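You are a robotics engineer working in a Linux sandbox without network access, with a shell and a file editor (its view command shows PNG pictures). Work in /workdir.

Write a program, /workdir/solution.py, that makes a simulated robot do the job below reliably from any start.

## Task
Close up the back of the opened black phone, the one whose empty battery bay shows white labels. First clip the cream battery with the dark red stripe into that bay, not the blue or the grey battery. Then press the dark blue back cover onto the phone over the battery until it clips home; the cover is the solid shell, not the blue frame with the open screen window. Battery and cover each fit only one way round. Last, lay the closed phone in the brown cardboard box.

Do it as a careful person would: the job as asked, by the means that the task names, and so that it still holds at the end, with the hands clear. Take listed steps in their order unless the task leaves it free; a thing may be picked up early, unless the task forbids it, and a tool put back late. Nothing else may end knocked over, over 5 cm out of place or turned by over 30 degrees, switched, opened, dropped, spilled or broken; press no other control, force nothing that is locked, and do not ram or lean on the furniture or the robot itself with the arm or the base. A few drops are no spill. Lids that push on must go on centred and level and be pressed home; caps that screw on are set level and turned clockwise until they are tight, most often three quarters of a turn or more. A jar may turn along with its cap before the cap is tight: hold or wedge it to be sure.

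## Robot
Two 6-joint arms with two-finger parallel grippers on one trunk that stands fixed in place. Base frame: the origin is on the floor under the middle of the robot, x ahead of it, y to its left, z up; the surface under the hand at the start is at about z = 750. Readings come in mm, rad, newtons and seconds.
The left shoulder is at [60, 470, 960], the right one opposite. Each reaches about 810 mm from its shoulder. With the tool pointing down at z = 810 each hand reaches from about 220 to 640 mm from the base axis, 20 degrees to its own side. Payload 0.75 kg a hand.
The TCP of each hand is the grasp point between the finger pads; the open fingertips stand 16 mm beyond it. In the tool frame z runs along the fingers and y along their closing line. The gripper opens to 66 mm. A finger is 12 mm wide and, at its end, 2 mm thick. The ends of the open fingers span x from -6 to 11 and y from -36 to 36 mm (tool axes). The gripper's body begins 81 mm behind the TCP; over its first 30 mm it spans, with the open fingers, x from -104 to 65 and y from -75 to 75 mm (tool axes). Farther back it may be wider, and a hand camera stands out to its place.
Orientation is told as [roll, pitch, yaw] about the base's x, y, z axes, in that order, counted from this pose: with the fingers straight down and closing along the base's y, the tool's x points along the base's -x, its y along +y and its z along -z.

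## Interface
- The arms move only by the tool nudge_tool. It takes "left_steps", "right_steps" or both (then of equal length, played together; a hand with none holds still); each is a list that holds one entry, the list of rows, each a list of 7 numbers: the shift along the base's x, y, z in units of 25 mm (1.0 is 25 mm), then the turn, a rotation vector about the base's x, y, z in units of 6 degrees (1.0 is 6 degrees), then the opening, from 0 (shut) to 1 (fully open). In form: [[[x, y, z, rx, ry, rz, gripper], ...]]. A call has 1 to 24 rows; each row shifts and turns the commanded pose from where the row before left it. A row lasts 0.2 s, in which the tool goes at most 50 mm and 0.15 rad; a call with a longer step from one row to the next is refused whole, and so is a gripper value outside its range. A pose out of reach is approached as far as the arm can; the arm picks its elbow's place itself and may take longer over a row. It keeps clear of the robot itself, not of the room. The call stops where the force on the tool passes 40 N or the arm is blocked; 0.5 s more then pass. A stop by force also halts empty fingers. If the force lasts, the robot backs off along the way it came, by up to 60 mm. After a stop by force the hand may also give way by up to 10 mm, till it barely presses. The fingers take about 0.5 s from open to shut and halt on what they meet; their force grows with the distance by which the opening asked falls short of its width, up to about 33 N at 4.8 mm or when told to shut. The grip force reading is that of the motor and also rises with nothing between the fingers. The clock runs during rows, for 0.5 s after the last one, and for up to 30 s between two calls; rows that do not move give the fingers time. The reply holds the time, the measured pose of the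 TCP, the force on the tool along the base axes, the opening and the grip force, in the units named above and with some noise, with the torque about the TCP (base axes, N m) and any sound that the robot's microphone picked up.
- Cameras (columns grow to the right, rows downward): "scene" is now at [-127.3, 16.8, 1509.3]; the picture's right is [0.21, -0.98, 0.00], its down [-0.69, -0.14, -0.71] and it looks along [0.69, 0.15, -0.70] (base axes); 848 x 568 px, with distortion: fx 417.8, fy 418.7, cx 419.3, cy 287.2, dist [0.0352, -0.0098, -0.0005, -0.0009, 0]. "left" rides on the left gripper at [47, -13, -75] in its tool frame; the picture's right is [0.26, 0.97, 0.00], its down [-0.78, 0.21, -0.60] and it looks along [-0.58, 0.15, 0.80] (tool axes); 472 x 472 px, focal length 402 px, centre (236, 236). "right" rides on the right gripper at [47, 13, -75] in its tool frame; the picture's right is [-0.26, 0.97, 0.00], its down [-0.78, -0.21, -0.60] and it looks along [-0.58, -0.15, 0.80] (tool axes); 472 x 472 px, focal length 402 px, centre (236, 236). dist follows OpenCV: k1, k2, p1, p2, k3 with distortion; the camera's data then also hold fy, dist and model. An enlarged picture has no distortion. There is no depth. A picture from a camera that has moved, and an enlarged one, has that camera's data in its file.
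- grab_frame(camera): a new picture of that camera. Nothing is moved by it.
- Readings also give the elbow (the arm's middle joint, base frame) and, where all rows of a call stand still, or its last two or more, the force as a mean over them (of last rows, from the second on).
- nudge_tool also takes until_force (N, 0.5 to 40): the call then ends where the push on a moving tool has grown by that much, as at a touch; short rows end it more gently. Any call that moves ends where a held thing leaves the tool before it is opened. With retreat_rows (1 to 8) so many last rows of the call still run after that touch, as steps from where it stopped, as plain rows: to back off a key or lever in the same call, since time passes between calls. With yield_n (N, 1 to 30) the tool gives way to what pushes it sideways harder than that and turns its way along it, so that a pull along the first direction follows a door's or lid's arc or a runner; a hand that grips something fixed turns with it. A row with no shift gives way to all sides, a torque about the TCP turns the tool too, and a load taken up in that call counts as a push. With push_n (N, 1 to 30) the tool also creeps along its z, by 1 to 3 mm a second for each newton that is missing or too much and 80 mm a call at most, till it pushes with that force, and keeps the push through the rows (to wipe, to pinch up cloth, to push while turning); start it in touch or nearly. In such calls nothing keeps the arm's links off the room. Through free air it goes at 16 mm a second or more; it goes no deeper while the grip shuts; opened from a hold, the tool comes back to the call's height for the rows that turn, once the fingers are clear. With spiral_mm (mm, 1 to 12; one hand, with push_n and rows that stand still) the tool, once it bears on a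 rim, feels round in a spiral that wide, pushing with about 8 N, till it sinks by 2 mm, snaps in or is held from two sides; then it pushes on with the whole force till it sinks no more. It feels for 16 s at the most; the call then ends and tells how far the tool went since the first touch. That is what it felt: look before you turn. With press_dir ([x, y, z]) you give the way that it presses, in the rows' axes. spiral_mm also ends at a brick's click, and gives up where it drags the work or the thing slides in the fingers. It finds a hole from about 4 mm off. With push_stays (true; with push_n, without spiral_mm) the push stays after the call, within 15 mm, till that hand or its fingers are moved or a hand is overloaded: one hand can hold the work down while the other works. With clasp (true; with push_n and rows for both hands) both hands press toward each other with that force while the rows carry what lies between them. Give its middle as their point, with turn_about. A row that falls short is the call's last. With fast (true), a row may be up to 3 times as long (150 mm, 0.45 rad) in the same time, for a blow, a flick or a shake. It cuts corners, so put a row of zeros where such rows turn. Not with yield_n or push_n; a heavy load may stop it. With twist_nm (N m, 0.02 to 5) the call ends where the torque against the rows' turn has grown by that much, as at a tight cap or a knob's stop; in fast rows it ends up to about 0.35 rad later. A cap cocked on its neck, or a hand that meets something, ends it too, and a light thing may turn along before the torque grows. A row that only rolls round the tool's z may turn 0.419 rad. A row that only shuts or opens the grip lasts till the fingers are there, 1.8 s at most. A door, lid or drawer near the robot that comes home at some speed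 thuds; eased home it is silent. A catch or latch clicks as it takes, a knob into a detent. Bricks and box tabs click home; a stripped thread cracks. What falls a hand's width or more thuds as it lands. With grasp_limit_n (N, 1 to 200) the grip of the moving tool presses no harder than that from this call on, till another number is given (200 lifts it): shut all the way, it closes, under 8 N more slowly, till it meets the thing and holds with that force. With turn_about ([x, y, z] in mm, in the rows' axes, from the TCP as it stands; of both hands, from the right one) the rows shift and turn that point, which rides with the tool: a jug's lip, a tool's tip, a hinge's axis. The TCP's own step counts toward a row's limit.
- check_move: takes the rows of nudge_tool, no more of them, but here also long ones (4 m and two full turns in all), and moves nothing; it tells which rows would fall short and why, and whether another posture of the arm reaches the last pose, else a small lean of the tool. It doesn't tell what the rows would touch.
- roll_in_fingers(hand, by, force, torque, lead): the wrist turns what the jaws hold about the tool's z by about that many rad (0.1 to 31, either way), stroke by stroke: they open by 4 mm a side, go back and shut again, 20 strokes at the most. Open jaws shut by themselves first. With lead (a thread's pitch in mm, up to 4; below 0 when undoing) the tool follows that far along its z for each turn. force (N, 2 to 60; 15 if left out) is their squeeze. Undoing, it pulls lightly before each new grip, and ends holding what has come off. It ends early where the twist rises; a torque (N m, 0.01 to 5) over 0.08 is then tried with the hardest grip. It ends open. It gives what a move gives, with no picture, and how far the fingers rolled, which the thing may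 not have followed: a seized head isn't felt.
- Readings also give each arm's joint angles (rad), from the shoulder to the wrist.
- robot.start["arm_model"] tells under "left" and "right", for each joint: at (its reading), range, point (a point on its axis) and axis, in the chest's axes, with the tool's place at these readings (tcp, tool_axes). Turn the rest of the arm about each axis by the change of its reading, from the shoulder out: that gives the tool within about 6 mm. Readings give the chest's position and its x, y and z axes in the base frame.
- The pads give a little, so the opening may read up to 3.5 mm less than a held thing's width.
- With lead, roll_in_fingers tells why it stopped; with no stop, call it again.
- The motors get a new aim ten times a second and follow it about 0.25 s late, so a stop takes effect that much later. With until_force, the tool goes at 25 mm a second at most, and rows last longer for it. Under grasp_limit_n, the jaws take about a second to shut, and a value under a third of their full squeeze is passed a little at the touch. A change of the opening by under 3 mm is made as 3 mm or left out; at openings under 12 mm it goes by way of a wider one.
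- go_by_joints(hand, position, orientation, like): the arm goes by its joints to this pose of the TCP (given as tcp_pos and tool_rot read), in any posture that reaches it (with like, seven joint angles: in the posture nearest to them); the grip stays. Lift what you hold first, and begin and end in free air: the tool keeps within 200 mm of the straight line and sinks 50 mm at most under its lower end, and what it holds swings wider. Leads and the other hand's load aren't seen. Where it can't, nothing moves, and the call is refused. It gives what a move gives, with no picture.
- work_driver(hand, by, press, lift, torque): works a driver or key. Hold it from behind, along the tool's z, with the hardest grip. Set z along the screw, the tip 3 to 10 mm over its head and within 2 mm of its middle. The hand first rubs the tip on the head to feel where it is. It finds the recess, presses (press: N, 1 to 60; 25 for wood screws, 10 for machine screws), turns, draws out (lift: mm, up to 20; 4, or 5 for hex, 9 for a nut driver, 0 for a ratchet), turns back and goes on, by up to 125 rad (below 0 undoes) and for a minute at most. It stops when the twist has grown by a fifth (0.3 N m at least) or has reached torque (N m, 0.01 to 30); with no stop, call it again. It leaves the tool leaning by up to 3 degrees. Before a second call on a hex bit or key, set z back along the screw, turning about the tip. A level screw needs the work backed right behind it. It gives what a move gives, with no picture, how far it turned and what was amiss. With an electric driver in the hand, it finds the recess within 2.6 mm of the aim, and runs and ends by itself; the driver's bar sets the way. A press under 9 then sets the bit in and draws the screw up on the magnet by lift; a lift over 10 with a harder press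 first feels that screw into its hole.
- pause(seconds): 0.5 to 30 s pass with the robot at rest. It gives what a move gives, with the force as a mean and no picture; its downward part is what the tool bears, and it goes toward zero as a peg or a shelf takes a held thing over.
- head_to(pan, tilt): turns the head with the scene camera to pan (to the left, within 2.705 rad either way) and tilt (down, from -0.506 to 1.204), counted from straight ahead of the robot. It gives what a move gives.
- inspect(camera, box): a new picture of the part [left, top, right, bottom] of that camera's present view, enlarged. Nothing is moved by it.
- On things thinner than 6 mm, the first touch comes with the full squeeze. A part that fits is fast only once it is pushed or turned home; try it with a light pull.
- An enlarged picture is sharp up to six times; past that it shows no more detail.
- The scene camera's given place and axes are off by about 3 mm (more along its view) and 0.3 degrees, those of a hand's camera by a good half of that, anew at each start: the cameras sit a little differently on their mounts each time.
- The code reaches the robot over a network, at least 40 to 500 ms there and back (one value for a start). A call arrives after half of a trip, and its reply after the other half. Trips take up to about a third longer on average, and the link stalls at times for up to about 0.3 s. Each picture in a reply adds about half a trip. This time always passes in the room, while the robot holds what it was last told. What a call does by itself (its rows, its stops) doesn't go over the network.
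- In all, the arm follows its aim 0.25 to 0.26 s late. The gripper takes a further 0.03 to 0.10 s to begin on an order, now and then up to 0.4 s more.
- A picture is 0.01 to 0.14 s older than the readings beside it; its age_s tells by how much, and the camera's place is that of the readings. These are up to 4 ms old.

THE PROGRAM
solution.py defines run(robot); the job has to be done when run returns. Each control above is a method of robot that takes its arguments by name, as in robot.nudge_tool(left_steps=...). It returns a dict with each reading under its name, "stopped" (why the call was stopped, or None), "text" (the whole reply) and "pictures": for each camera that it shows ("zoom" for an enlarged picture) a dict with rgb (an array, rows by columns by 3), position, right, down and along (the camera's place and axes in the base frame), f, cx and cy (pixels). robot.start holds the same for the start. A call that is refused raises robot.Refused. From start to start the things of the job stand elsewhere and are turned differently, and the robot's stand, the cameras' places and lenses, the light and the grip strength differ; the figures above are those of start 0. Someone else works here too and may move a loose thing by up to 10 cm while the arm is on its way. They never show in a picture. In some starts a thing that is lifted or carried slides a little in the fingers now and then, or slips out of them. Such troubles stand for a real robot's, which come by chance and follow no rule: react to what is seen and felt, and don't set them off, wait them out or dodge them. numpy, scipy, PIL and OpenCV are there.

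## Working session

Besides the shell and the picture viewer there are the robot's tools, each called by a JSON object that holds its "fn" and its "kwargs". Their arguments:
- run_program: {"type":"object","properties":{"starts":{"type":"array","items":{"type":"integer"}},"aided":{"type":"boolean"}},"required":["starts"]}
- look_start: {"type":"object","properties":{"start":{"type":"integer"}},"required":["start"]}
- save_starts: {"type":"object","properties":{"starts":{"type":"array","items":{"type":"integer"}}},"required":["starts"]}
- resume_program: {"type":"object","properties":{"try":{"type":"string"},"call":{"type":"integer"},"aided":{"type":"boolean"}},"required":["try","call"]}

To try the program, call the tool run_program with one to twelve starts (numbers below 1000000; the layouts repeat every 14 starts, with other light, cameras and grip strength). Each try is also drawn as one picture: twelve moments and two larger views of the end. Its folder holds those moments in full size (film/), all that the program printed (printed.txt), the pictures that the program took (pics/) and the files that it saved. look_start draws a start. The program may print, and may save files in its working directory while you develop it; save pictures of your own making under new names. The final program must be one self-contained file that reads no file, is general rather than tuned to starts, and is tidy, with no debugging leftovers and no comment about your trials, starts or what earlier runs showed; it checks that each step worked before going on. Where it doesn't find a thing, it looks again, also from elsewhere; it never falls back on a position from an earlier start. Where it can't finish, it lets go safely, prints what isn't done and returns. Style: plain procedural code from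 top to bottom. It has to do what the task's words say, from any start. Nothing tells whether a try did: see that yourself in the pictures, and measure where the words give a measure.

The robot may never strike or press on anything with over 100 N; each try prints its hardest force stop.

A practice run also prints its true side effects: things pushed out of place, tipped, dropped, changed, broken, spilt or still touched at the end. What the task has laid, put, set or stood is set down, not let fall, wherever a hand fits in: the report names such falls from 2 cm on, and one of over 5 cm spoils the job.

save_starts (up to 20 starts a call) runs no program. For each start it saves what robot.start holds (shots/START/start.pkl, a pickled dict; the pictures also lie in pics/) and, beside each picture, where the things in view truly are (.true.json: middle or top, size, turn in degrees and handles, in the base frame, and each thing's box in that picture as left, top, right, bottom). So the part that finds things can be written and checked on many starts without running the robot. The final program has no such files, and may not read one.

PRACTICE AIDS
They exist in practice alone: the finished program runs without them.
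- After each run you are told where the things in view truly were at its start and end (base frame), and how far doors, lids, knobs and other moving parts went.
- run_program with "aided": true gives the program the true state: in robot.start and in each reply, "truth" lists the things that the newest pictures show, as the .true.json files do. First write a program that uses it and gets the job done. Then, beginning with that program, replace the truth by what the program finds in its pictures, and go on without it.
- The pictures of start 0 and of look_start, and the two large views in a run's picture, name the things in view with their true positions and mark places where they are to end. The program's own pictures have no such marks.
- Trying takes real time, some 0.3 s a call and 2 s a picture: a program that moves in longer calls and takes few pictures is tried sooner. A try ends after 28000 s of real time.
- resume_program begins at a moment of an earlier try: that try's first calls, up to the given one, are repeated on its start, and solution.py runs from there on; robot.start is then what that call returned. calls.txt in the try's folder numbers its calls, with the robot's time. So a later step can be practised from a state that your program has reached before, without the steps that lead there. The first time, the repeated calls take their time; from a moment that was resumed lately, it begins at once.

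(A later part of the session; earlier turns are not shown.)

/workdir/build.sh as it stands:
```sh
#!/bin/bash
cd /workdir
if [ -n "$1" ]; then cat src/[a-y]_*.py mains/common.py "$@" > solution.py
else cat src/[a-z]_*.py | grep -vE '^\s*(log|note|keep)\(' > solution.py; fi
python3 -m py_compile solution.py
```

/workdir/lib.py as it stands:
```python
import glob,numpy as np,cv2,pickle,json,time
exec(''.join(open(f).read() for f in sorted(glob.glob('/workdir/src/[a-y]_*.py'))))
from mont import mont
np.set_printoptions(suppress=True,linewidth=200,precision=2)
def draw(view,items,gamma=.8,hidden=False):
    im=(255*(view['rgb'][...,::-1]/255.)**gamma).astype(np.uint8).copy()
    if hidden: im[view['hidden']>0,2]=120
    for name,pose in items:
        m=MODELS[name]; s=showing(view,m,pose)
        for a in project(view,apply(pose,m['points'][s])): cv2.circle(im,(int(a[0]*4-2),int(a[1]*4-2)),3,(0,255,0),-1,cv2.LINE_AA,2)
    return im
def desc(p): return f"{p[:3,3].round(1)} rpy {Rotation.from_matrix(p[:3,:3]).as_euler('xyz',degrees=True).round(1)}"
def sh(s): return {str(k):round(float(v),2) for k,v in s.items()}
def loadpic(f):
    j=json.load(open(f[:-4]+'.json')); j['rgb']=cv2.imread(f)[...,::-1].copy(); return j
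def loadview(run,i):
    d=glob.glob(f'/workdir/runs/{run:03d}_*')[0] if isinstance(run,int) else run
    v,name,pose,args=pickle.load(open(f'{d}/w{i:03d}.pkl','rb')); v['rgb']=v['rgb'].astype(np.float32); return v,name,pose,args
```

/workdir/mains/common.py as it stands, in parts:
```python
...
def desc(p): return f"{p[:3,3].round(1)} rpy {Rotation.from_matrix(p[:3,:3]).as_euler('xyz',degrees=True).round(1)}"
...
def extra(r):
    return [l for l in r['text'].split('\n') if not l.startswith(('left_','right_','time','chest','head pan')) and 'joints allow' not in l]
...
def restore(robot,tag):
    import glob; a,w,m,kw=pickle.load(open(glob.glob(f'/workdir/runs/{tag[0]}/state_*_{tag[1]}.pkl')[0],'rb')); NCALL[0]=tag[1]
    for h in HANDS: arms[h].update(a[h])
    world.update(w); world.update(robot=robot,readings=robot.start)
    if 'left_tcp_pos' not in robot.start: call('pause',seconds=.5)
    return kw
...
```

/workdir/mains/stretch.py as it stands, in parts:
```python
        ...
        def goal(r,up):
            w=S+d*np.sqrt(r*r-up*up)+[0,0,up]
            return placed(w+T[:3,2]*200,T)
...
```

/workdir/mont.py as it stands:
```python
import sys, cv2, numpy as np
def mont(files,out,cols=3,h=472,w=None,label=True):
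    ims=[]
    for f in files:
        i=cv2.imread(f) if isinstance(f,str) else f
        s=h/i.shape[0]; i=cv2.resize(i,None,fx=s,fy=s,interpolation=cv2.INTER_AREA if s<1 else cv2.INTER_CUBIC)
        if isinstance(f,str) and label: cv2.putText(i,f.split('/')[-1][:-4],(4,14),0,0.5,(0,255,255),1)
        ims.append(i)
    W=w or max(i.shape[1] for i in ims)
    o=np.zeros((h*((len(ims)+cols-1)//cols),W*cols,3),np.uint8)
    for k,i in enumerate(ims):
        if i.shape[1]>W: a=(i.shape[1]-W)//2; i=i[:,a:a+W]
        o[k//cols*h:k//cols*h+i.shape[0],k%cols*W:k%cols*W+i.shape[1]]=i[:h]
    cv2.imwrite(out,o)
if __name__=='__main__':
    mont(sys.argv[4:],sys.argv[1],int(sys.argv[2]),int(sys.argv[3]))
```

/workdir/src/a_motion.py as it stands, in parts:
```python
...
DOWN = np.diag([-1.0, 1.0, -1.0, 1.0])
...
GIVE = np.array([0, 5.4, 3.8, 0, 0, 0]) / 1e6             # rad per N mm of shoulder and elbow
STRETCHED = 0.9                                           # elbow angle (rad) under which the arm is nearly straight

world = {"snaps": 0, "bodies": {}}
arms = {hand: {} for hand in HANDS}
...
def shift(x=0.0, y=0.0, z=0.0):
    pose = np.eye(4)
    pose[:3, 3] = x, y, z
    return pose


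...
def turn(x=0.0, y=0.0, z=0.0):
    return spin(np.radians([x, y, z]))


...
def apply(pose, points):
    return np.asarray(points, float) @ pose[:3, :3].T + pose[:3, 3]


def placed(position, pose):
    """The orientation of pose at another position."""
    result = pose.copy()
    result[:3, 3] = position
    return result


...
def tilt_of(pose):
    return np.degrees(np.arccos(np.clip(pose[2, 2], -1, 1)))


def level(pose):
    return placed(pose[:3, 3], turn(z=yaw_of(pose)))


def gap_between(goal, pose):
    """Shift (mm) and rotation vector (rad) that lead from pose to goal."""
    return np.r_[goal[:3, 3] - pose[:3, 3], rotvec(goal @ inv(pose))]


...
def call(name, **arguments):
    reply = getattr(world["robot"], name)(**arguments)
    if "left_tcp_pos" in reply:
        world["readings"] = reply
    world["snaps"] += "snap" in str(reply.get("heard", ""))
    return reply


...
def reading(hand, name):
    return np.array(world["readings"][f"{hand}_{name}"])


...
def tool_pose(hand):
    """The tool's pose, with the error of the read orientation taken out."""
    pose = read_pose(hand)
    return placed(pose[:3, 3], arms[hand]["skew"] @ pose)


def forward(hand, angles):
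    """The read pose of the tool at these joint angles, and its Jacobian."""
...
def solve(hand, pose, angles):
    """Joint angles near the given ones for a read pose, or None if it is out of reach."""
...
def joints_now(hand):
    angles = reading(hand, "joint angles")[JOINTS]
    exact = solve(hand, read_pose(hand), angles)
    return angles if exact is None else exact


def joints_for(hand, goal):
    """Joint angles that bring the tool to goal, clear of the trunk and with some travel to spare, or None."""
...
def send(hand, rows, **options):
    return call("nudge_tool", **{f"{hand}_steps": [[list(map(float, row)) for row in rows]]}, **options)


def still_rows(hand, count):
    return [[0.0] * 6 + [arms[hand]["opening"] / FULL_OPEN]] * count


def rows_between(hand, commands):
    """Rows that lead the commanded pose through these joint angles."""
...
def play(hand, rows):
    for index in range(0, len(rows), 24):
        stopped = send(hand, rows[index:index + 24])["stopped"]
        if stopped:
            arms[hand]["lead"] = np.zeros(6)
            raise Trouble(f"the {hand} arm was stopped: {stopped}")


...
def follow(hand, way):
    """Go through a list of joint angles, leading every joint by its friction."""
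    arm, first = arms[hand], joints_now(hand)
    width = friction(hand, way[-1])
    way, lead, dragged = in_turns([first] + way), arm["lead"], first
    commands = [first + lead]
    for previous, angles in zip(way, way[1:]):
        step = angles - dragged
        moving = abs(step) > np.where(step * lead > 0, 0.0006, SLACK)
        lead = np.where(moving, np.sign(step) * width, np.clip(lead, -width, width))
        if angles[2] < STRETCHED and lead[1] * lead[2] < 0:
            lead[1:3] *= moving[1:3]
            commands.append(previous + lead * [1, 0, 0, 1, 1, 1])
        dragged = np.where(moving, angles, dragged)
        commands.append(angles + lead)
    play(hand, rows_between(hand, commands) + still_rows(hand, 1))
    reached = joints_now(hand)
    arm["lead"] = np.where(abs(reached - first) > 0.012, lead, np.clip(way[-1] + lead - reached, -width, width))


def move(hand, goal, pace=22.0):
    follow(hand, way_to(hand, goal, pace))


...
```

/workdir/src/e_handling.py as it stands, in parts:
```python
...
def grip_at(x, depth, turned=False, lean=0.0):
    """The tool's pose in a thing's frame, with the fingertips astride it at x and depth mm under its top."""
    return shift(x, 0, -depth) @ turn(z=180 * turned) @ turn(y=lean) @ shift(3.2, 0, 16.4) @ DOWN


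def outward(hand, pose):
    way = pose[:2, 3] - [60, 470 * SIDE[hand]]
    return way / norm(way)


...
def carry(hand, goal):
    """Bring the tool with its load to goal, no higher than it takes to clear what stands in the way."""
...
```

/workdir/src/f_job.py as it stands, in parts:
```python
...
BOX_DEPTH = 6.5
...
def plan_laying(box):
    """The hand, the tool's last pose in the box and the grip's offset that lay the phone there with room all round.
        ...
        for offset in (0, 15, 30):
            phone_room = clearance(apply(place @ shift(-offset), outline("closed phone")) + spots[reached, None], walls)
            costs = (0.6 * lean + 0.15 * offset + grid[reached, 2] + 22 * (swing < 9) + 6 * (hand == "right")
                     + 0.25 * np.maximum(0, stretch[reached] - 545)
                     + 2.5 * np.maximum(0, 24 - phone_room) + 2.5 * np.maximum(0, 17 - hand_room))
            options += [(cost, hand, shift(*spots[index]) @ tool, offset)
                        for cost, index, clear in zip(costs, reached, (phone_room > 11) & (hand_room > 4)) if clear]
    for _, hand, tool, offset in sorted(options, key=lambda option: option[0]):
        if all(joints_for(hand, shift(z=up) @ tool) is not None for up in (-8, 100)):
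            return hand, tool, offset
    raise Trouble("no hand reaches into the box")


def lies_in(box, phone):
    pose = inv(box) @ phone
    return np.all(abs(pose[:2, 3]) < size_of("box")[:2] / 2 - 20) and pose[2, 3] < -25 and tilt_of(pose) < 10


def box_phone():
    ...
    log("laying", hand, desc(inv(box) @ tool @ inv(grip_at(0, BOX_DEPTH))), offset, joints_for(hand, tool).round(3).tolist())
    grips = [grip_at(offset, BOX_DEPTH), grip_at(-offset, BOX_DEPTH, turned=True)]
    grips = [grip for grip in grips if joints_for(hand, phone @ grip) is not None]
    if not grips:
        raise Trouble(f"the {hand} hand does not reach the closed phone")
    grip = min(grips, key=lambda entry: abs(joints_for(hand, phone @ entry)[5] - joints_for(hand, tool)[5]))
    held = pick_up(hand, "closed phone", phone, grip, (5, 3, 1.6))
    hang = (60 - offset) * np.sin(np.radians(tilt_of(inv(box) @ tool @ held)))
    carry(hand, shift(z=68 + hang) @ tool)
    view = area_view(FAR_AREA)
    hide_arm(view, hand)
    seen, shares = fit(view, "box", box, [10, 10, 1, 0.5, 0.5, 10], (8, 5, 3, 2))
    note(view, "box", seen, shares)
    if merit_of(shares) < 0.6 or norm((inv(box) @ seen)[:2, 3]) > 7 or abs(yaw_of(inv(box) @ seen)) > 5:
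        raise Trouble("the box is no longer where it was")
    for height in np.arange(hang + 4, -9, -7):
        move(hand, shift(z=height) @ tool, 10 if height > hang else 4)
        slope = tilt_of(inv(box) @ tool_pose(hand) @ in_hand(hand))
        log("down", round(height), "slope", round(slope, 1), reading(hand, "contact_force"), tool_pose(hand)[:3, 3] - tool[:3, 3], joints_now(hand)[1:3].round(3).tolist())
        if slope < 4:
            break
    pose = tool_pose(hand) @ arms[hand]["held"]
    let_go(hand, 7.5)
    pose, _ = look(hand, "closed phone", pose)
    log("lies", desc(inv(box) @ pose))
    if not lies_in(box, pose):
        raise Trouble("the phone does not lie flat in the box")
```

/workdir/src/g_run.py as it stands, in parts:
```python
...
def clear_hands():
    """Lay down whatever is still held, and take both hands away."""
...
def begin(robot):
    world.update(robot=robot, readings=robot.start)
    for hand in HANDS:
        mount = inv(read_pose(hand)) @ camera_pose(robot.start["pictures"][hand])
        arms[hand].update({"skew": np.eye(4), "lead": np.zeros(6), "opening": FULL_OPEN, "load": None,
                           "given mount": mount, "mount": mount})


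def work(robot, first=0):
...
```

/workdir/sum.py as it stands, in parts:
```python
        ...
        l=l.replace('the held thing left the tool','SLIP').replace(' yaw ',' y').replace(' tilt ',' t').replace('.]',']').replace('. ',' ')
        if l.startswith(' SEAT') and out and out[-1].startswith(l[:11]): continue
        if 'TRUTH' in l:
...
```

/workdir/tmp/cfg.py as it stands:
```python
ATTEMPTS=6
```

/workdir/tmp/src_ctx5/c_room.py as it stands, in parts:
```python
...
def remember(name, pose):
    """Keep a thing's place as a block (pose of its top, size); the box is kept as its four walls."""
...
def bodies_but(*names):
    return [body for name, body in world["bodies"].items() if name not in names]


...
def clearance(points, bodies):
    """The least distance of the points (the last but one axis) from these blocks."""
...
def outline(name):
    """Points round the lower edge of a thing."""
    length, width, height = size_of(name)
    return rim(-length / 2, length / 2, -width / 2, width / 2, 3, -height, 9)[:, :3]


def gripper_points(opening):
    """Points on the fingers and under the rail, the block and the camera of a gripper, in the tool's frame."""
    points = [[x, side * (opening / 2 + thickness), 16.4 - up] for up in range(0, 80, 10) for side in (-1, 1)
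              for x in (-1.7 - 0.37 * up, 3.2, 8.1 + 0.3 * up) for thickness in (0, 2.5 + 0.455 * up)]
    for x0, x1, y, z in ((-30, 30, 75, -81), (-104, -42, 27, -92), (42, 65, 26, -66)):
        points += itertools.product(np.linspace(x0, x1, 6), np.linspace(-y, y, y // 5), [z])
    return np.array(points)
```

```bash
cd /workdir; sed -i "s/if l.startswith(' SEAT') and out and out\[-1\].startswith(l\[:11\]): continue/if l.startswith(' SEAT'):\n            l=re.sub(r'SEAT cover \\\\[[^]]*\\\\] \\\\[[^]]*\\\\]','SEAT cover',l)\n            if 'battery' in l and out and out[-1].startswith(l[:11]): continue/" sum.py && python3 sum.py 038 12
```

```text
== 038_start21 179 346.0 s gr reach: 0 troubles: 6 NOT DONE
 SEAT battery [0.4 -0 1] [-2 -1.8 0.1] true [0 0 2] y0 t1
 SEAT cover [0.5 0.3] true [0 0 2] y0 t1
 SEAT cover [0.4 0.3] true [0 0 2] y0 t1
! #168 left STOP the force on the tool passed its limit at 40 N (the readings are from after the stop)
 TRUTH phone[548, 18, 814] y-182 t22 battery[527, 19, 807] y-182 t22 cover[547, 18, 816] y-182 t22
! #170 left STOP the force on the tool passed its limit at 40 N (the readings are from after the stop)
 TRUTH phone[531, 22, 838] y-178 t20 battery[510, 21, 833] y-178 t20 cover[531, 22, 841] y-178 t20
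! #172 left STOP the force on the tool passed its limit at 40 N (the readings are from after the stop)
 TRUTH phone[522, 24, 838] y-176 t18 battery[500, 23, 833] y-176 t18 cover[521, 24, 841] y-177 t18
! #174 left STOP the force on the tool passed its limit at 40 N (the readings are from after the stop)
 TRUTH phone[523, 22, 864] y-176 t19 battery[501, 21, 859] y-176 t19 cover[522, 22, 867] y-177 t19
! #176 left STOP the force on the tool passed its limit at 40 N (the readings are from after the stop)
== 038_start22 205 384.2 s nu reach: 0 troubles: 1 DONE
 SEAT battery [0.5 0.2 1.5] [-1.4 -2.4 0.2] true [-0 -0 2] y-0 t1
 SEAT cover [1.3 0.1] true [1 1 2] y0 t1
 SEAT cover [1.3 0.2] true [0 0 2] y0 t1
! #163 right STOP SLIP
 TRUTH phone[354, -31, 756] y-66 t1 battery[363, -51, 758] y-66 t1 cover[354, -31, 759] y-66 t1
 lies [12.7 -7.1 -47.9] [1.5 -0.2 -167.5]
== 038_start23 209 387.4 s nu reach: 0 troubles: 0 DONE
 SEAT battery [-0.1 -1.6 4.5] [-9 -2.2 -1.2] true [-0 -2 5] y-2 t11
 SEAT cover [-2 0.4] true [-0 -0 2] y-0 t1
 SEAT cover [-0.5 0.4] true [-0 -0 2] y-0 t1
 lies [-15.3 0.8 -42.9] [-0.3 -0.7 -90.9]
== 038_start24 250 508.2 s nu reach: 0 troubles: 3 DONE
! #36 right STOP SLIP
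 TRUTH phone[265, -14, 756] y-45 t1 battery[350, -100, 788] y0 t0 cover[350, 150, 781] y0 t0
! #56 right STOP SLIP
 TRUTH phone[270, -6, 756] y-45 t1 battery[350, -100, 788] y0 t0 cover[350, 150, 781] y0 t0
 SEAT battery [0 -0.1 1.3] [-1.2 -1.9 -0.1] true [0 -1 2] y0 t1
 SEAT cover [-1.6 0.3] true [0 -1 2] y0 t1
 SEAT cover [0.1 0.5] true [-0 0 2] y0 t1
! #208 left STOP SLIP
 TRUTH phone[275, -19, 756] y-93 t1 battery[274, -41, 758] y-93 t1 cover[275, -19, 759] y-93 t1
 lies [8.5 5.6 -46.5] [-0.1 1.5 -8.9]
== 038_start25 260 437.3 s nu reach: 0 troubles: 3 DONE
! #27 right STOP SLIP
 TRUTH phone[359, -11, 756] y-1 t1 battery[400, -150, 788] y0 t0 cover[400, 100, 781] y0 t0
! #82 right STOP SLIP
 TRUTH phone[275, -31, 756] y-90 t1 battery[347, -119, 753] y-37 t0 cover[400, 100, 781] y0 t0
 SEAT battery [0.5 0.3 1.4] [-0.8 -2.4 0.5] true [0 1 2] y1 t1
 SEAT cover [1.5 -0] true [1 -0 2] y-1 t1
 SEAT cover [1.5 0] true [-0 0 2] y-1 t1
! #218 right STOP SLIP
 TRUTH phone[286, -30, 756] y-91 t1 battery[286, -52, 758] y-90 t1 cover[286, -30, 759] y-91 t1
 lies [-13.4 -6.2 -41] [4.2 2.7 -90.2]
== 038_start26 307 508.2 s nu reach: 0 troubles: 3 DONE
! #80 right STOP SLIP
 TRUTH phone[272, -41, 756] y-90 t1 battery[336, -98, 788] y-17 t0 cover[350, 150, 781] y0 t0
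! #110 right STOP SLIP
 TRUTH phone[271, -41, 756] y-90 t1 battery[279, -82, 763] y-69 t1 cover[350, 150, 781] y0 t0
 SEAT battery [0.5 0.4 0.6] [-1.7 -1.1 0] true [0 0 2] y0 t1
 SEAT cover [-1.1 -0.4] true [0 0 2] y0 t1
! #268 right STOP SLIP
 TRUTH phone[390, -34, 759] y-51 t4 battery[403, -50, 762] y-51 t4 cover[389, -33, 762] y-51 t4
 lies [-17.2 2.6 -37.6] [-1.2 -1.8 -92.6]
== 038_start27 189 333.1 s nu reach: 0 troubles: 0 DONE
 SEAT battery [0.4 -0.1 0.3] [-2.6 -0.8 0.1] true [0 -1 2] y0 t1
 SEAT cover [-1 0.1] true [0 0 2] y-1 t1
 SEAT cover [0.8 0.3] true [0 0 2] y0 t1
 lies [15 -2.2 -38] [2.4 3 99.7]
== 038_start28 190 342.1 s nu reach: 0 troubles: 0 DONE
 SEAT battery [0.5 0.2 1] [-1.4 -1.8 0.5] true [-0 0 2] y0 t1
 SEAT cover [-1.4 -0.1] true [1 0 2] y0 t1
 SEAT cover [0.4 0] true [-0 0 2] y0 t1
 lies [7.3 7.1 -46.2] [-0.8 1.5 -12]
```

```bash
cd /workdir && tail -n 14 runs/038_start21/trace.txt; grep -E "laying|down |lifts|stopped in row" runs/038_start21/out.txt | tail -n 14 | sed 's/ rpy / /; s/  */ /g' | cut -c1-130; echo; grep -E "laying|down |box " runs/038_start27/out.txt | tail -n 12 | sed 's/ rpy / /; s/  */ /g' | cut -c1-130; tail -n 16 runs/038_start27/trace.txt
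```

```text
156 l n19 q[1.201, 1.033, 0.836, 1.271] p[270, -65, 774] F[4, -7, 6] o65.7 
158 l n2 q[1.203, 1.035, 0.838, 1.271] p[270, -65, 773] F[-10, 25, 4] o50.8 
159 l n4 q[1.203, 1.014, 0.831, 1.297] p[270, -65, 787] F[-2, 5, -9] o50.8 
161 l n24 q[1.147, 0.937, 0.819, 1.333] p[309, -56, 835] F[4, -8, -3] o50.8 
162 l n24 q[1.063, 0.922, 0.86, 1.25] p[367, -35, 834] F[6, -14, -2] o50.8 
163 l n24 q[0.967, 0.962, 0.759, 1.229] p[442, -14, 846] F[-19, 27, -2] o50.8 
164 l n24 q[0.908, 1.016, 0.604, 1.278] p[490, 0, 865] F[6, -8, 5] o50.8 
165 l n19 q[0.866, 1.098, 0.476, 1.279] p[527, 13, 861] F[6, -8, 5] o50.8 
168 l n24 q[0.874, 1.098, 0.595, 1.176] p[523, 14, 825] F[-6, 8, -1] o50.8 STOP
170 l n24 q[0.887, 1.058, 0.579, 1.286] p[507, 16, 851] F[-1, 0, 0] o50.8 STOP
172 l n24 q[0.897, 1.047, 0.592, 1.314] p[498, 18, 851] F[3, -6, 0] o50.8 STOP
174 l n24 q[0.897, 1.035, 0.532, 1.372] p[499, 16, 877] F[14, -18, 3] o50.8 STOP
176 l n24 q[0.913, 1.028, 0.618, 1.339] p[483, 15, 853] F[-11, 12, -3] o50.8 STOP
178 l n24 q[0.925, 0.988, 0.651, 1.351] p[473, 13, 865] F[4, -7, 4] o50.8 STOP
 # 170 331.0 stopped in row 10 (left hand): the force on the tool passed its limit at 40 N (the readings are from after the stop);
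Trouble while trying to lay the phone in the box: the left arm was stopped: stopped in row 10 (left hand): the force on the tool p
 lifts [20 24 24 24 20 20 20 20 20 20 20 20 20 8 0 0 0 0 0 0 0]
 # 172 334.2 stopped in row 9 (left hand): the force on the tool passed its limit at 40 N (the readings are from after the stop); 
Trouble while trying to lay the phone in the box: the left arm was stopped: stopped in row 9 (left hand): the force on the tool pa
 lifts [20 20 20 20 20 16 16 20 20 20 20 20 8 0 0 0 0 0 0 0 0]
 # 174 336.9 stopped in row 6 (left hand): the force on the tool passed its limit at 40 N (the readings are from after the stop); 
Trouble while trying to lay the phone in the box: the left arm was stopped: stopped in row 6 (left hand): the force on the tool pa
 lifts [0 0 0 0 0 0 0 4 4 8 8 8 0 0 0 0 0 0 0 0 0]
 # 176 341.0 stopped in row 13 (left hand): the force on the tool passed its limit at 40 N (the readings are from after the stop);
Trouble while trying to lay the phone in the box: the left arm was stopped: stopped in row 13 (left hand): the force on the tool p
 lifts [16 16 16 12 12 16 16 16 20 20 20 8 0 0 0 0 0 0 0 0]
 # 178 345.7 stopped in row 16 (left hand): the force on the tool passed its limit at 40 N (the readings are from after the stop);
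Trouble while trying to lay the phone in the box: the left arm was stopped: stopped in row 16 (left hand): the force on the tool p

 [4] #11 box [505.4 4.8 806.9] [ 3.2 0.5 92.5] body:1.00 
 [56] #152 box [505.4 4.8 806.9] [ 3.2 0.5 92.6] body:1.00 
 laying left [ 16. 3.1 -46.8] [ 0. 28. 90.2] 0 [0.903, 1.092, 0.791, -0.354, 1.065, -2.012]
 [65] #170 box [505.4 4.8 806.8] [ 3.2 0.5 92.5] body:0.97 
 down 32 slope 24.4 [ 9.3 -9.4 3.9] [-2.2 4.2 25.9] [1.036, 0.811]
 down 25 slope 24.8 [ 3.8 -2.9 2.9] [ 0.4 -2.5 31. ] [1.041, 0.787]
 down 18 slope 22.3 [-4.9 4.7 7.8] [ 1. -1.3 23.2] [1.048, 0.8]
 down 11 slope 10.9 [ 2.4 -3.7 5.8] [ 1.8 0.9 12.1] [1.072, 0.789]
 down 4 slope 4.8 [1.8 0.4 9.2] [1.7 2.4 5.5] [1.08, 0.796]
 down -3 slope 4.6 [-2.4 2.2 14.9] [ 1.4 -1.3 4.6] [1.083, 0.795]
164 l n2 q[1.138, 0.867, 1.168, 1.138] p[272, -15, 775] F[-3, 8, 5] o50.7 
165 l n4 q[1.138, 0.843, 1.161, 1.171] p[272, -15, 790] F[1, -2, -10] o50.7 
167 l n24 q[0.935, 0.927, 0.74, 1.3] p[452, 2, 871] F[-9, 12, -2] o50.7 
168 l n23 q[0.895, 1.049, 0.55, 1.368] p[491, 16, 860] F[2, -4, 5] o50.7 
171 l n24 q[0.902, 1.033, 0.812, 1.114] p[490, 24, 795] F[8, -10, 5] o51.0 
172 l n1 q[0.902, 1.033, 0.817, 1.107] p[490, 24, 794] F[9, -9, 4] o50.7 
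174 l n13 q[0.904, 1.04, 0.789, 1.103] p[492, 17, 799] F[4, -3, 3] o50.7 
176 l n5 q[0.904, 1.049, 0.799, 1.086] p[493, 18, 791] F[-5, 5, 8] o50.7 
178 l n21 q[0.899, 1.073, 0.785, 1.084] p[494, 21, 780] F[2, -4, 6] o50.7 
180 l n4 q[0.899, 1.08, 0.794, 1.073] p[494, 22, 773] F[2, 0, 9] o50.7 
182 l n15 q[0.904, 1.082, 0.794, 1.061] p[493, 18, 772] F[-2, 2, 15] o50.7 
184 l n2 q[0.909, 1.093, 0.784, 1.061] p[491, 15, 770] F[-6, 5, 10] o57.6 
185 l n7 q[0.909, 1.063, 0.789, 1.1] p[488, 18, 784] F[12, -17, -8] o57.9 
187 l n5 q[0.908, 0.977, 0.709, 1.265] p[489, 19, 858] F[1, -1, -8] o57.9 
188 l n24 q[0.895, 0.738, 1.115, 1.166] p[454, 67, 868] F[14, -20, -2] o57.9 
189 l n24 q[0.606, -0.291, 2.175, 1.349] p[253, 329, 973] F[10, -6, -1] o57.9 
```

View /workdir/runs/038_start27/film.png

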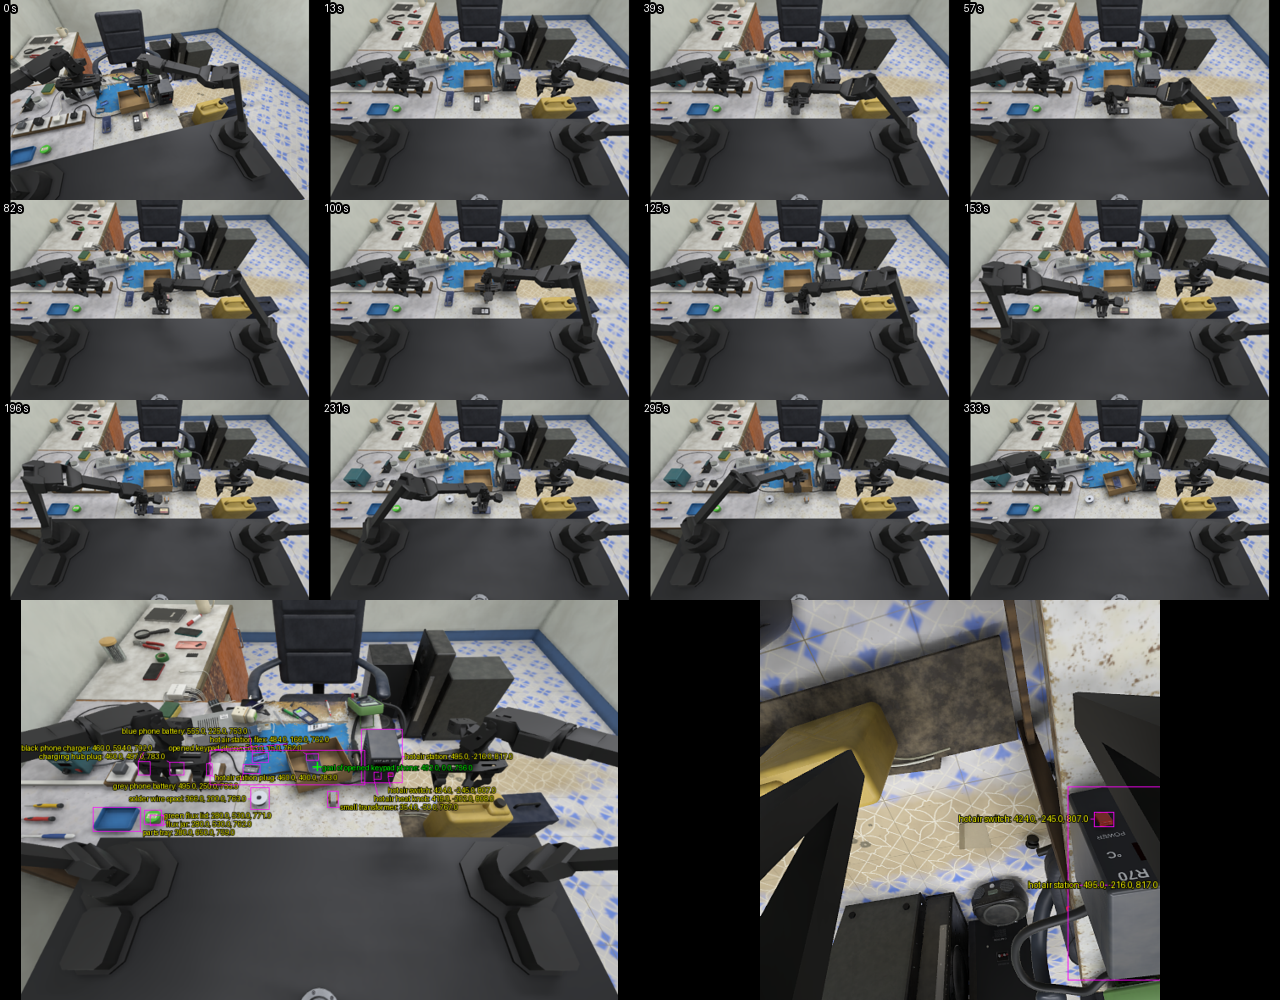

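```bash
cd /workdir && cat t_grip.py | head -40
```

```text
from lib import *
def log(*a): pass
class R: pass
for s in range(14):
    r=R(); r.start=pickle.load(open(f'shots/{s}/start.pkl','rb')); world['bodies']={}; begin(r)
    T={t['name']:t for t in json.load(open(glob.glob(f'shots/{s}/pics/*scene*.true.json')[0]))['things'] if 'centre' in t}
    B=[t for t in json.load(open(glob.glob(f'shots/{s}/pics/*scene*.true.json')[0]))['things'] if t['name'].startswith('box') and 'top' in t][0]; BOX=shift(*B['top'])@shift(z=58)@turn(z=B['yaw'])
    P=lambda n:shift(*T[n]['centre'][:2],T[n]['foot_top_z'][1])@turn(z=T[n]['yaw']-90)
    for n,k in (('battery','cream phone battery'),('cover','phone back cover')): remember(n,P(k)); remember_stand(n,P(k))
    remember('box',BOX)
    ph=P('opened keypad phone'); pl=free_place('phone'); c=choose_grip('phone',ph,pl,6,('right','left'),(False,True))
    out=[s,pl[:2,3],round(float(room_at('phone',pl))),c and (c[0],float(c[1][0,3].round()),round(float(finger_room(c[0],'phone',ph@c[1],62))))]
    remember('phone',pl)
    for n,p in PARTS.items():
        k={'battery':'cream phone battery','cover':'phone back cover'}[n]
        c=choose_grip(n,P(k),pl@p['home'],p['depth'],(p['hand'],),(p['turned'],))
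        J=[joints_for(p['hand'],pl@q@c[1]) for q in tuck_poses(p['hand'],n,pl)]
        out+=[n[:3],c[1][0,3],[None if j is None else round(float(j[2]),2) for j in (J[0],J[1],J[-1])],free_place(n)[:2,3]]
    h,tool,off=plan_laying(BOX); out+=[h[0],round(tilt_of(tool@DOWN)),round(float(joints_for(h,tool)[2]),2)]
    print(*out)
```

```bash
cd /workdir && cat > t_lay.py <<'E'
from lib import *
def log(*a): pass
class R: pass
for s in range(14):
    r=R(); r.start=pickle.load(open(f'shots/{s}/start.pkl','rb')); world['bodies']={}; begin(r)
    B=[t for t in json.load(open(glob.glob(f'shots/{s}/pics/*scene*.true.json')[0]))['things'] if t['name'].startswith('box') and 'top' in t][0]; BOX=shift(*B['top'])@shift(z=58)@turn(z=B['yaw'])
    remember('box',BOX); t=time.time()
    h,tool,off=plan_laying(BOX); walls=bodies_but()
    ph=level(tool@inv(grip_at(0,BOX_DEPTH)))@shift(-off)
    pts=apply(tool,gripper_points(58))
    hi=joints_for(h,shift(z=95)@tool)
    print(s,[int(v) for v in B['top'][:2]],int(B['yaw']),h[0],'lean',round(tilt_of(tool@DOWN)),'off',off,'elbow',round(float(joints_for(h,tool)[2]),2),hi is not None and round(float(hi[2]),2),'sh',round(float(joints_for(h,tool)[1]),2),'up',round(tool[2,3]-16.4*np.cos(np.radians(tilt_of(tool@DOWN)))-BOX[2,3]+52.5),'room ph',round(float(clearance(apply(ph,outline('closed phone')),walls))),'hand',round(float(clearance(pts,walls))),round(time.time()-t,1))
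E
python3 t_lay.py
```

```text
0 [549, 42] -176 l lean 22 off 0 elbow 0.75 0.66 sh 1.1 up -1 room ph 22 hand 15 3.5
1 [615, 85] 90 l lean 28 off 0 elbow 0.78 0.71 sh 1.11 up -2 room ph 17 hand 14 2.0
2 [557, -44] -10 r lean 28 off 0 elbow 0.75 0.68 sh 1.12 up -2 room ph 22 hand 16 2.9
3 [581, -29] 102 r lean 31 off 0 elbow 0.81 0.76 sh 1.1 up -2 room ph 16 hand 14 2.0
4 [520, -27] 76 l lean 28 off 0 elbow 0.75 0.67 sh 1.11 up -2 room ph 17 hand 15 4.2
5 [532, -66] 85 r lean 10 off 0 elbow 0.74 0.61 sh 1.09 up -1 room ph 18 hand 21 3.8
6 [575, -22] -77 r lean 31 off 0 elbow 0.81 0.76 sh 1.1 up -2 room ph 16 hand 14 2.1
7 [554, 12] -3 l lean 31 off 0 elbow 0.76 0.7 sh 1.13 up -2 room ph 22 hand 14 4.2
8 [574, -39] 174 r lean 31 off 0 elbow 0.78 0.72 sh 1.12 up -2 room ph 21 hand 12 4.7
9 [557, -8] -63 r lean 28 off 0 elbow 0.84 0.78 sh 1.08 up -2 room ph 17 hand 17 3.8
10 [550, 38] -180 l lean 25 off 0 elbow 0.82 0.74 sh 1.08 up -1 room ph 22 hand 17 3.3
11 [593, -57] -21 r lean 28 off 0 elbow 0.75 0.67 sh 1.11 up -2 room ph 17 hand 19 2.2
12 [535, 0] 96 r lean 28 off 0 elbow 0.76 0.68 sh 1.12 up -2 room ph 17 hand 17 3.7
13 [505, 11] -87 l lean 22 off 0 elbow 0.77 0.67 sh 1.09 up -1 room ph 18 hand 24 5.0
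```

```bash
cd /workdir && grep -E "laying" runs/038_start2*/out.txt | sed 's/ rpy / /; s/  */ /g' | cut -c10-150; python3 - <<'E'
from lib import *
def log(*a): pass
class R: pass
r=R(); r.start=pickle.load(open(f'shots/13/start.pkl','rb')); begin(r)
q=np.array([0.903,1.092,0.791,-0.354,1.065,-2.012]); P=forward('left',q)[0]; print(P[:3,3])
for up in (0,30,60,96): print(up,solve('left',shift(z=up)@P,q).round(3))
print(forward('left',[0.895,1.049,0.55,-.33,1.368,-2])[0][:3,3]); print(r.start['arm_model']['left']['point'])
E
```

```text
start21/out.txt: laying left [-19.1 -0.1 -46.8] [ 0. 28. -178.3] 15 [0.874, 1.113, 0.747, -0.419, 0.965, -2.17]
start22/out.txt: laying right [ 11.3 -7.2 -46.9] [ 0. 31. 13.3] 0 [0.821, 1.118, 0.758, -0.411, 0.896, -2.268]
start22/out.txt: laying right [ 11.3 -7.2 -46.9] [-0. 31. 13.3] 0 [0.821, 1.118, 0.759, -0.411, 0.896, -2.268]
start23/out.txt: laying right [-15.9 3.1 -46.8] [ 0. 28. 88.9] 0 [0.777, 1.1, 0.797, -0.196, 0.814, -2.765]
start24/out.txt: laying left [ 10.7 7.6 -46.6] [ 0. 25. -8.9] 0 [0.831, 1.068, 0.828, -0.328, 0.924, -2.33]
start24/out.txt: laying left [ 10.7 7.6 -46.6] [ 0. 25. -8.9] 0 [0.831, 1.068, 0.828, -0.328, 0.924, -2.33]
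start25/out.txt: laying right [ 16. 3.6 -39.1] [ 0. 34. 90.] 0 [0.544, 1.105, 0.795, 0.556, 0.926, 2.15]
start25/out.txt: laying right [-16. -3.6 -39.1] [ 0. 34. -90.] 0 [0.544, 1.104, 0.796, 0.556, 0.926, 2.15]
start26/out.txt: laying right [-15.9 3. -46.8] [-0. 28. 87.5] 0 [0.866, 1.128, 0.757, -0.428, 0.945, -2.154]
start26/out.txt: laying right [-15.9 3. -46.8] [ 0. 28. 87.5] 0 [0.866, 1.127, 0.76, -0.429, 0.944, -2.153]
start27/out.txt: laying left [ 16. 3.1 -46.8] [ 0. 28. 90.2] 0 [0.903, 1.092, 0.791, -0.354, 1.065, -2.012]
start28/out.txt: laying left [ 10.7 7.4 -46.6] [ -0. 25. -11.8] 0 [0.82, 1.104, 0.766, -0.344, 0.96, -2.372]
[492.21  19.9  767.42]
0 [ 0.9   1.09  0.79 -0.35  1.06 -2.01]
30 [ 0.9   1.04  0.79 -0.34  1.12 -2.03]
60 [ 0.9   1.    0.76 -0.34  1.18 -2.06]
96 [ 0.9   0.97  0.71 -0.32  1.26 -2.09]
[500.3   22.25 863.21]
[[60.0, 470.0, -48.0], [60.0, 470.0, 0.0], [60.0, 470.0, 0.0], [133.3, 407.4, 290.3], [285.3, 277.6, 284.5], [361.3, 212.6, 281.7], [360.4, 213.3, 176.9]]
```

```bash
cd /workdir && cat > edit.py <<'E'
def sub(f,a,b):
    f='src/'+f+'.py'; s=open(f).read(); assert s.count(a)==1,(f,a,s.count(a)); open(f,'w').write(s.replace(a,b))
def between(f,a,b,new):
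    f='src/'+f+'.py'; s=open(f).read(); i=s.index(a); j=s.index(b,i) if b else len(s); open(f,'w').write(s[:i]+new+s[j:])
E
python3 - <<'E'
from edit import *
sub('a_motion','''            lead[1:3] *= moving[1:3]
            commands.append(previous + lead * [1, 0, 0, 1, 1, 1])
''','''            # the joint that waits leans the same way as the one that moves, so that their frictions cancel in the reading
            leaning = np.sign(lead[1:3] @ moving[1:3]) * min(0.6, 3 * (STRETCHED - angles[2]))
            lead[1:3] = np.where(moving[1:3], lead[1:3], leaning * width[1:3])
            commands.append(previous + lead * [1, 0.5, 0.5, 1, 1, 1])
''')
sub('a_motion','arms[hand]["lead"] = np.zeros(6)\n            raise','arms[hand]["lead"] = SAGGED.copy()\n            raise')
sub('a_motion','STRETCHED = 0.9 ','SAGGED = np.array([0, 5, 8, 0, -3.5, 0]) / 1000           # how the commands lead the joints after a stop (rad)\nSTRETCHED = 0.9 ')
sub('f_job','''def lies_in(box, phone):''','''def over(hand, tool, height):
    """A pose above tool that needs no straighter an arm."""
    return shift(*-outward(hand, tool) * max(height, 0) ** 2 / 800, height) @ tool


def lies_in(box, phone):''')
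sub('f_job','carry(hand, shift(z=68 + hang) @ tool)','carry(hand, shift(*-15 * outward(hand, tool)) @ over(hand, tool, 68 + hang))')
sub('f_job','''    for height in np.arange(hang + 4, -9, -7):
        move(hand, shift(z=height) @ tool, 10 if height > hang else 4)
''','''    move(hand, over(hand, tool, 68 + hang), 10)
    follow(hand, [joints_for(hand, over(hand, tool, hang + height)) for height in range(60, 10, -8)])
    for height in np.arange(hang + 4, -9, -7):
        move(hand, over(hand, tool, height), 4)
''')
sub('f_job','if slope < 4:','if slope < 7:')
sub('f_job','''    log("lies", desc(inv(box) @ pose))
''','''    log("lies", desc(inv(box) @ pose))
    move(hand, over(hand, tool, 90), 12)
''')
sub('f_job','joints_for(hand, shift(z=up) @ tool) is not None for up in (-8, 100)','joints_for(hand, over(hand, tool, up)) is not None for up in range(-8, 110, 13)')
E
ls runs/038_start21/*.pkl | grep state | tr '\n' ' '; echo "STATE=('038_start21',169); FIRST=3; ATTEMPTS=3" > tmp/cfg.py
cat > mains/res2.py <<'E'
def test(robot):
    restore(robot,STATE); arms['left']['lead']=SAGGED.copy(); clear_hands(); work(robot,FIRST)
E
./build.sh mains/res2.py tmp/cfg.py
```

```text
runs/038_start21/state_battery_tucked_73.pkl runs/038_start21/state_cover_tucked_126.pkl runs/038_start21/state_step0_11.pkl runs/038_start21/state_step1_83.pkl runs/038_start21/state_step2_143.pkl runs/038_start21/state_trouble_169.pkl runs/038_start21/state_trouble_171.pkl runs/038_start21/state_trouble_173.pkl runs/038_start21/state_trouble_175.pkl runs/038_start21/state_trouble_177.pkl 
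```

{"fn": "resume_program", "kwargs": {"try": "038_start21", "call": 169, "aided": true}}

```text
start 21: the program ran to its end; ended at 332 s after 1 calls; force stops 2, the hardest at 40 N; side effects: cover is still touched; picture: runs/039_start21/film.png
truly, at the start (base frame, mm): opened keypad phone middle [319.0, 0.0, 756.0], turned -130.0 degrees; box for repaired phones top [554.0, 12.0, 752.0], turned -3.0 degrees; cream phone battery middle [350.0, -100.0, 788.0], turned 90.0 degrees; small transformer middle [354.0, -101.0, 767.0], turned 90.0 degrees; hot air heat knob middle [419.0, -252.0, 808.0], turned to -0.0 degrees (shut -120.0, open 120.0); hot air switch middle [424.0, -295.0, 807.0], turned to 12.0 degrees (shut 12.0, open -12.0); phone back cover middle [350.0, 150.0, 781.0], turned 90.0 degrees; hot air station middle [495.0, -266.0, 817.0], turned -90.0 degrees; solder wire spool middle [366.0, 150.0, 763.0], turned 90.0 degrees; hot air handpiece middle [534.0, -188.0, 795.0], turned -180.0 degrees; hot air cradle middle [543.0, -188.0, 780.0], turned 90.0 degrees; hot air station flex middle [463.0, 118.0, 757.0]; box for repaired phones middle [554.0, 12.0, 780.0], turned -3.0 degrees; grey phone battery middle [495.0, 200.0, 753.0], turned 172.0 degrees; hot air station plug middle [460.0, 350.0, 783.0], turned 90.0 degrees; blue phone battery middle [555.0, 175.0, 753.0], turned -160.0 degrees
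truly, at the end (base frame, mm): opened keypad phone middle [531.0, 24.0, 829.0], turned -88.0 degrees; phone back cover middle [530.0, 24.0, 832.0], turned -88.0 degrees; box for repaired phones middle [554.0, 12.0, 780.0], turned -3.0 degrees; hot air station flex middle [463.0, 118.0, 757.0]; blue phone battery middle [555.0, 175.0, 753.0], turned -160.0 degrees; grey phone battery middle [495.0, 200.0, 753.0], turned 172.0 degrees; small transformer middle [355.0, -100.0, 767.0], turned 90.0 degrees; solder wire spool middle [366.0, 150.0, 763.0], turned 90.0 degrees; hot air handpiece middle [534.0, -188.0, 795.0], turned -180.0 degrees; hot air cradle middle [543.0, -188.0, 780.0], turned 90.0 degrees; screen glue tube middle [717.0, -47.0, 758.0], turned 90.0 degrees; hot air switch middle [424.0, -295.0, 807.0], turned to 12.0 degrees (shut 12.0, open -12.0); hot air heat knob middle [419.0, -252.0, 808.0], turned to -0.0 degrees (shut -120.0, open 120.0); glue cap middle [717.0, -108.0, 766.0], turned 90.0 degrees; white cable offcut middle [733.0, 150.0, 752.0]; cream socket adaptor middle [689.0, 233.0, 841.0], turned 80.0 degrees
truly, parts that move: hot air heat knob turns from -120 (shut) to 120 (open) degrees: -0 at the start, -0 to -0 on the way, -0 at the end; hot air switch turns from 12 (shut) to -12 (open) degrees: 12 at the start, 12 to 12 on the way, 12 at the end
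```

```bash
cd /workdir && cut -c1-200 runs/039_start21/out.txt | head -5; cat runs/039_start21/trace.txt
cat > mains/false1.py <<'E'
def jog(hand,dq,n=3):
    q=joints_now(hand); dq=np.array(dq)/1000
    r=send(hand,rows_between(hand,[q+dq*k/n for k in range(n+1)])+still_rows(hand,1))
    f=reading(hand,'contact_force'); log((dq[1:3]*1000).round(),'q',reading(hand,'joint angles')[[1,3]].round(3).tolist(),'Fr',round(float(f[:2]@outward(hand,tool_pose(hand)))),'Fz',f[2],'STOP' if r['stopped'] else '')
def test(robot):
    restore(robot,('038_start21',169)); h='left'
    for s,e in [(0,0),(-10,-10),(-10,-10),(-10,0),(-10,0),(-10,0),(-10,0),(15,0),(15,0),(15,0),(0,10),(0,10),(0,10),(0,10),(0,20),(0,30),(0,-20),(-20,0),(-20,0),(-20,0),(-20,0)]:
        jog(h,[0,s,e,0,0,0])
E
./build.sh mains/false1.py
```

```text
   lifts [36 48 48 48 48 44 40 40 36 36 36 36 36 24 12  0  0  0  0  0  0]
   # 170 331.7 stopped in row 9 (left hand): the force on the tool passed its limit at 40 N (the readings are from after the stop); the commanded pose is now the measured one ['stops so far: 2, the ha
CRASH ^^^^^^^^^^^^^^^^^^^^^^^^
  File "solution.py", line 891, in set_down
    held = carry(hand, before(hand, place @ inv(arms[hand]["held"]), 18))
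170 l n24 q[0.887, 1.066, 0.572, 1.286] p[508, 17, 848] F[1, 0, 0] o50.8 STOP
```

{"fn": "resume_program", "kwargs": {"try": "038_start21", "call": 169, "aided": true}}

```text
start 21: the program ran to its end; ended at 362 s after 21 calls; force stops 1, the hardest at 40 N; side effects: cover is still touched; picture: runs/040_start21/film.png
truly, at the start (base frame, mm): opened keypad phone middle [319.0, 0.0, 756.0], turned -130.0 degrees; box for repaired phones top [554.0, 12.0, 752.0], turned -3.0 degrees; cream phone battery middle [350.0, -100.0, 788.0], turned 90.0 degrees; small transformer middle [354.0, -101.0, 767.0], turned 90.0 degrees; hot air heat knob middle [419.0, -252.0, 808.0], turned to -0.0 degrees (shut -120.0, open 120.0); hot air switch middle [424.0, -295.0, 807.0], turned to 12.0 degrees (shut 12.0, open -12.0); phone back cover middle [350.0, 150.0, 781.0], turned 90.0 degrees; hot air station middle [495.0, -266.0, 817.0], turned -90.0 degrees; solder wire spool middle [366.0, 150.0, 763.0], turned 90.0 degrees; hot air handpiece middle [534.0, -188.0, 795.0], turned -180.0 degrees; hot air cradle middle [543.0, -188.0, 780.0], turned 90.0 degrees; hot air station flex middle [463.0, 118.0, 757.0]; box for repaired phones middle [554.0, 12.0, 780.0], turned -3.0 degrees; grey phone battery middle [495.0, 200.0, 753.0], turned 172.0 degrees; hot air station plug middle [460.0, 350.0, 783.0], turned 90.0 degrees; blue phone battery middle [555.0, 175.0, 753.0], turned -160.0 degrees
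truly, at the end (base frame, mm): phone back cover middle [543.0, 24.0, 812.0], turned -92.0 degrees; box for repaired phones middle [554.0, 12.0, 780.0], turned -3.0 degrees; hot air station flex middle [463.0, 118.0, 757.0]; blue phone battery middle [555.0, 175.0, 753.0], turned -160.0 degrees; grey phone battery middle [495.0, 200.0, 753.0], turned 172.0 degrees; hot air handpiece middle [534.0, -188.0, 795.0], turned -180.0 degrees; small transformer middle [355.0, -100.0, 767.0], turned 90.0 degrees; screen glue tube middle [717.0, -47.0, 758.0], turned 90.0 degrees; solder wire spool middle [366.0, 150.0, 763.0], turned 90.0 degrees; hot air cradle middle [543.0, -188.0, 780.0], turned 90.0 degrees; glue cap middle [717.0, -108.0, 766.0], turned 90.0 degrees; hot air switch middle [424.0, -295.0, 807.0], turned to 12.0 degrees (shut 12.0, open -12.0); hot air heat knob middle [419.0, -252.0, 808.0], turned to -0.0 degrees (shut -120.0, open 120.0); white cable offcut middle [733.0, 150.0, 752.0]; blister of spare parts middle [728.0, 179.0, 753.0], turned 98.0 degrees; cream socket adaptor middle [689.0, 233.0, 841.0], turned 80.0 degrees
truly, parts that move: hot air heat knob turns from -120 (shut) to 120 (open) degrees: -0 at the start, -0 to -0 on the way, -0 at the end; hot air switch turns from 12 (shut) to -12 (open) degrees: 12 at the start, 12 to 12 on the way, 12 at the end
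```

```bash
cd /workdir && cut -c1-200 runs/040_start21/out.txt; tail -n 3 runs/040_start21/calls.txt | cut -c1-200
```

```text
   # 170 329.6 None ['stops so far: 1, the hardest at 40 N']
   [0. 0.] q [1.098, 0.595] Fr -2 Fz -0.5 
   # 171 331.2 None ['stops so far: 1, the hardest at 40 N']
   [-10. -10.] q [1.098, 0.588] Fr -22 Fz -4.5 
   # 172 332.9 None ['stops so far: 1, the hardest at 40 N']
   [-10. -10.] q [1.098, 0.555] Fr 6 Fz -1.3 
   # 173 334.5 None ['stops so far: 1, the hardest at 40 N']
   [-10.   0.] q [1.096, 0.545] Fr -23 Fz -4.3 
   # 174 336.1 stopped in row 4 (left hand): the force on the tool passed its limit at 40 N (the readings are from after the stop); the commanded pose is now the measured one ['stops so far: 2, the ha
   [-10.   0.] q [1.096, 0.564] Fr 8 Fz 0.4 STOP
   # 175 337.7 None ['stops so far: 2, the hardest at 40 N']
   [-10.   0.] q [1.096, 0.55] Fr -10 Fz -0.8 
   # 176 339.3 None ['stops so far: 2, the hardest at 40 N']
   [-10.   0.] q [1.096, 0.555] Fr -22 Fz -5.1 
   # 177 340.9 None ['stops so far: 2, the hardest at 40 N']
   [15.  0.] q [1.096, 0.564] Fr 12 Fz 0.5 
   # 178 342.5 None ['stops so far: 2, the hardest at 40 N']
   [15.  0.] q [1.1, 0.557] Fr -21 Fz 0.7 
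   # 179 344.1 None ['stops so far: 2, the hardest at 40 N']
   [15.  0.] q [1.1, 0.586] Fr -14 Fz 2.4 
   # 180 345.7 None ['stops so far: 2, the hardest at 40 N']
   [ 0. 10.] q [1.105, 0.586] Fr -10 Fz 1.5 
   # 181 347.3 None ['stops so far: 2, the hardest at 40 N']
   [ 0. 10.] q [1.105, 0.611] Fr -12 Fz 0.8 
   # 182 348.9 None ['stops so far: 2, the hardest at 40 N']
   [ 0. 10.] q [1.107, 0.623] Fr 20 Fz 0.7 
   # 183 350.5 None ['stops so far: 2, the hardest at 40 N']
   [ 0. 10.] q [1.107, 0.634] Fr 20 Fz -0.1 
   # 184 352.3 None ['stops so far: 2, the hardest at 40 N']
   [ 0. 20.] q [1.107, 0.653] Fr -16 Fz -0.7 
   # 185 353.9 None ['stops so far: 2, the hardest at 40 N']
   [ 0. 30.] q [1.107, 0.684] Fr -3 Fz -0.9 
   # 186 355.5 None ['stops so far: 2, the hardest at 40 N']
   [  0. -20.] q [1.107, 0.684] Fr -20 Fz -2.5 
   # 187 357.1 None ['stops so far: 2, the hardest at 40 N']
   [-20.   0.] q [1.107, 0.658] Fr 0 Fz -3.8 
   # 188 358.6 None ['stops so far: 2, the hardest at 40 N']
   [-20.   0.] q [1.105, 0.653] Fr 15 Fz -7.3 
   # 189 360.3 None ['stops so far: 2, the hardest at 40 N']
   [-20.   0.] q [1.101, 0.639] Fr -5 Fz -8.8 
   # 190 361.9 None ['stops so far: 2, the hardest at 40 N']
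   [-20.   0.] q [1.096, 0.609] Fr -4 Fz -10.3 
188 358.6 s nudge_tool
189 360.3 s nudge_tool
190 361.9 s nudge_tool
```

```bash
cd /workdir && cat > mains/false2.py <<'E'
def gbj(hand,goal):
    pose=placed(goal[:3,3],inv(arms[hand]['skew'])@goal)@DOWN
    r=call('go_by_joints',hand=hand,position=goal[:3,3].tolist(),orientation=Rotation.from_matrix(pose[:3,:3]).as_euler('xyz').tolist(),like=reading(hand,'joint angles').tolist())
    log(r['time'],r['stopped'],extra(r)[1:],reading(hand,'joint angles').round(3).tolist(),gap_between(goal,tool_pose(hand))[:3],reading(hand,'contact_force'))
def test(robot):
    restore(robot,('038_start21',169)); h='left'; T=tool_pose(h); o=outward(h,T); log(robot.start['time'])
    gbj(h,shift(*-8*o,45)@T)
    gbj(h,shift(*-70*o,55)@T)
    gbj(h,shift(*-3*o,55)@T)
    gbj(h,shift(*-70*o,55)@T)
E
./build.sh mains/false2.py
```

```text
(no output)
```

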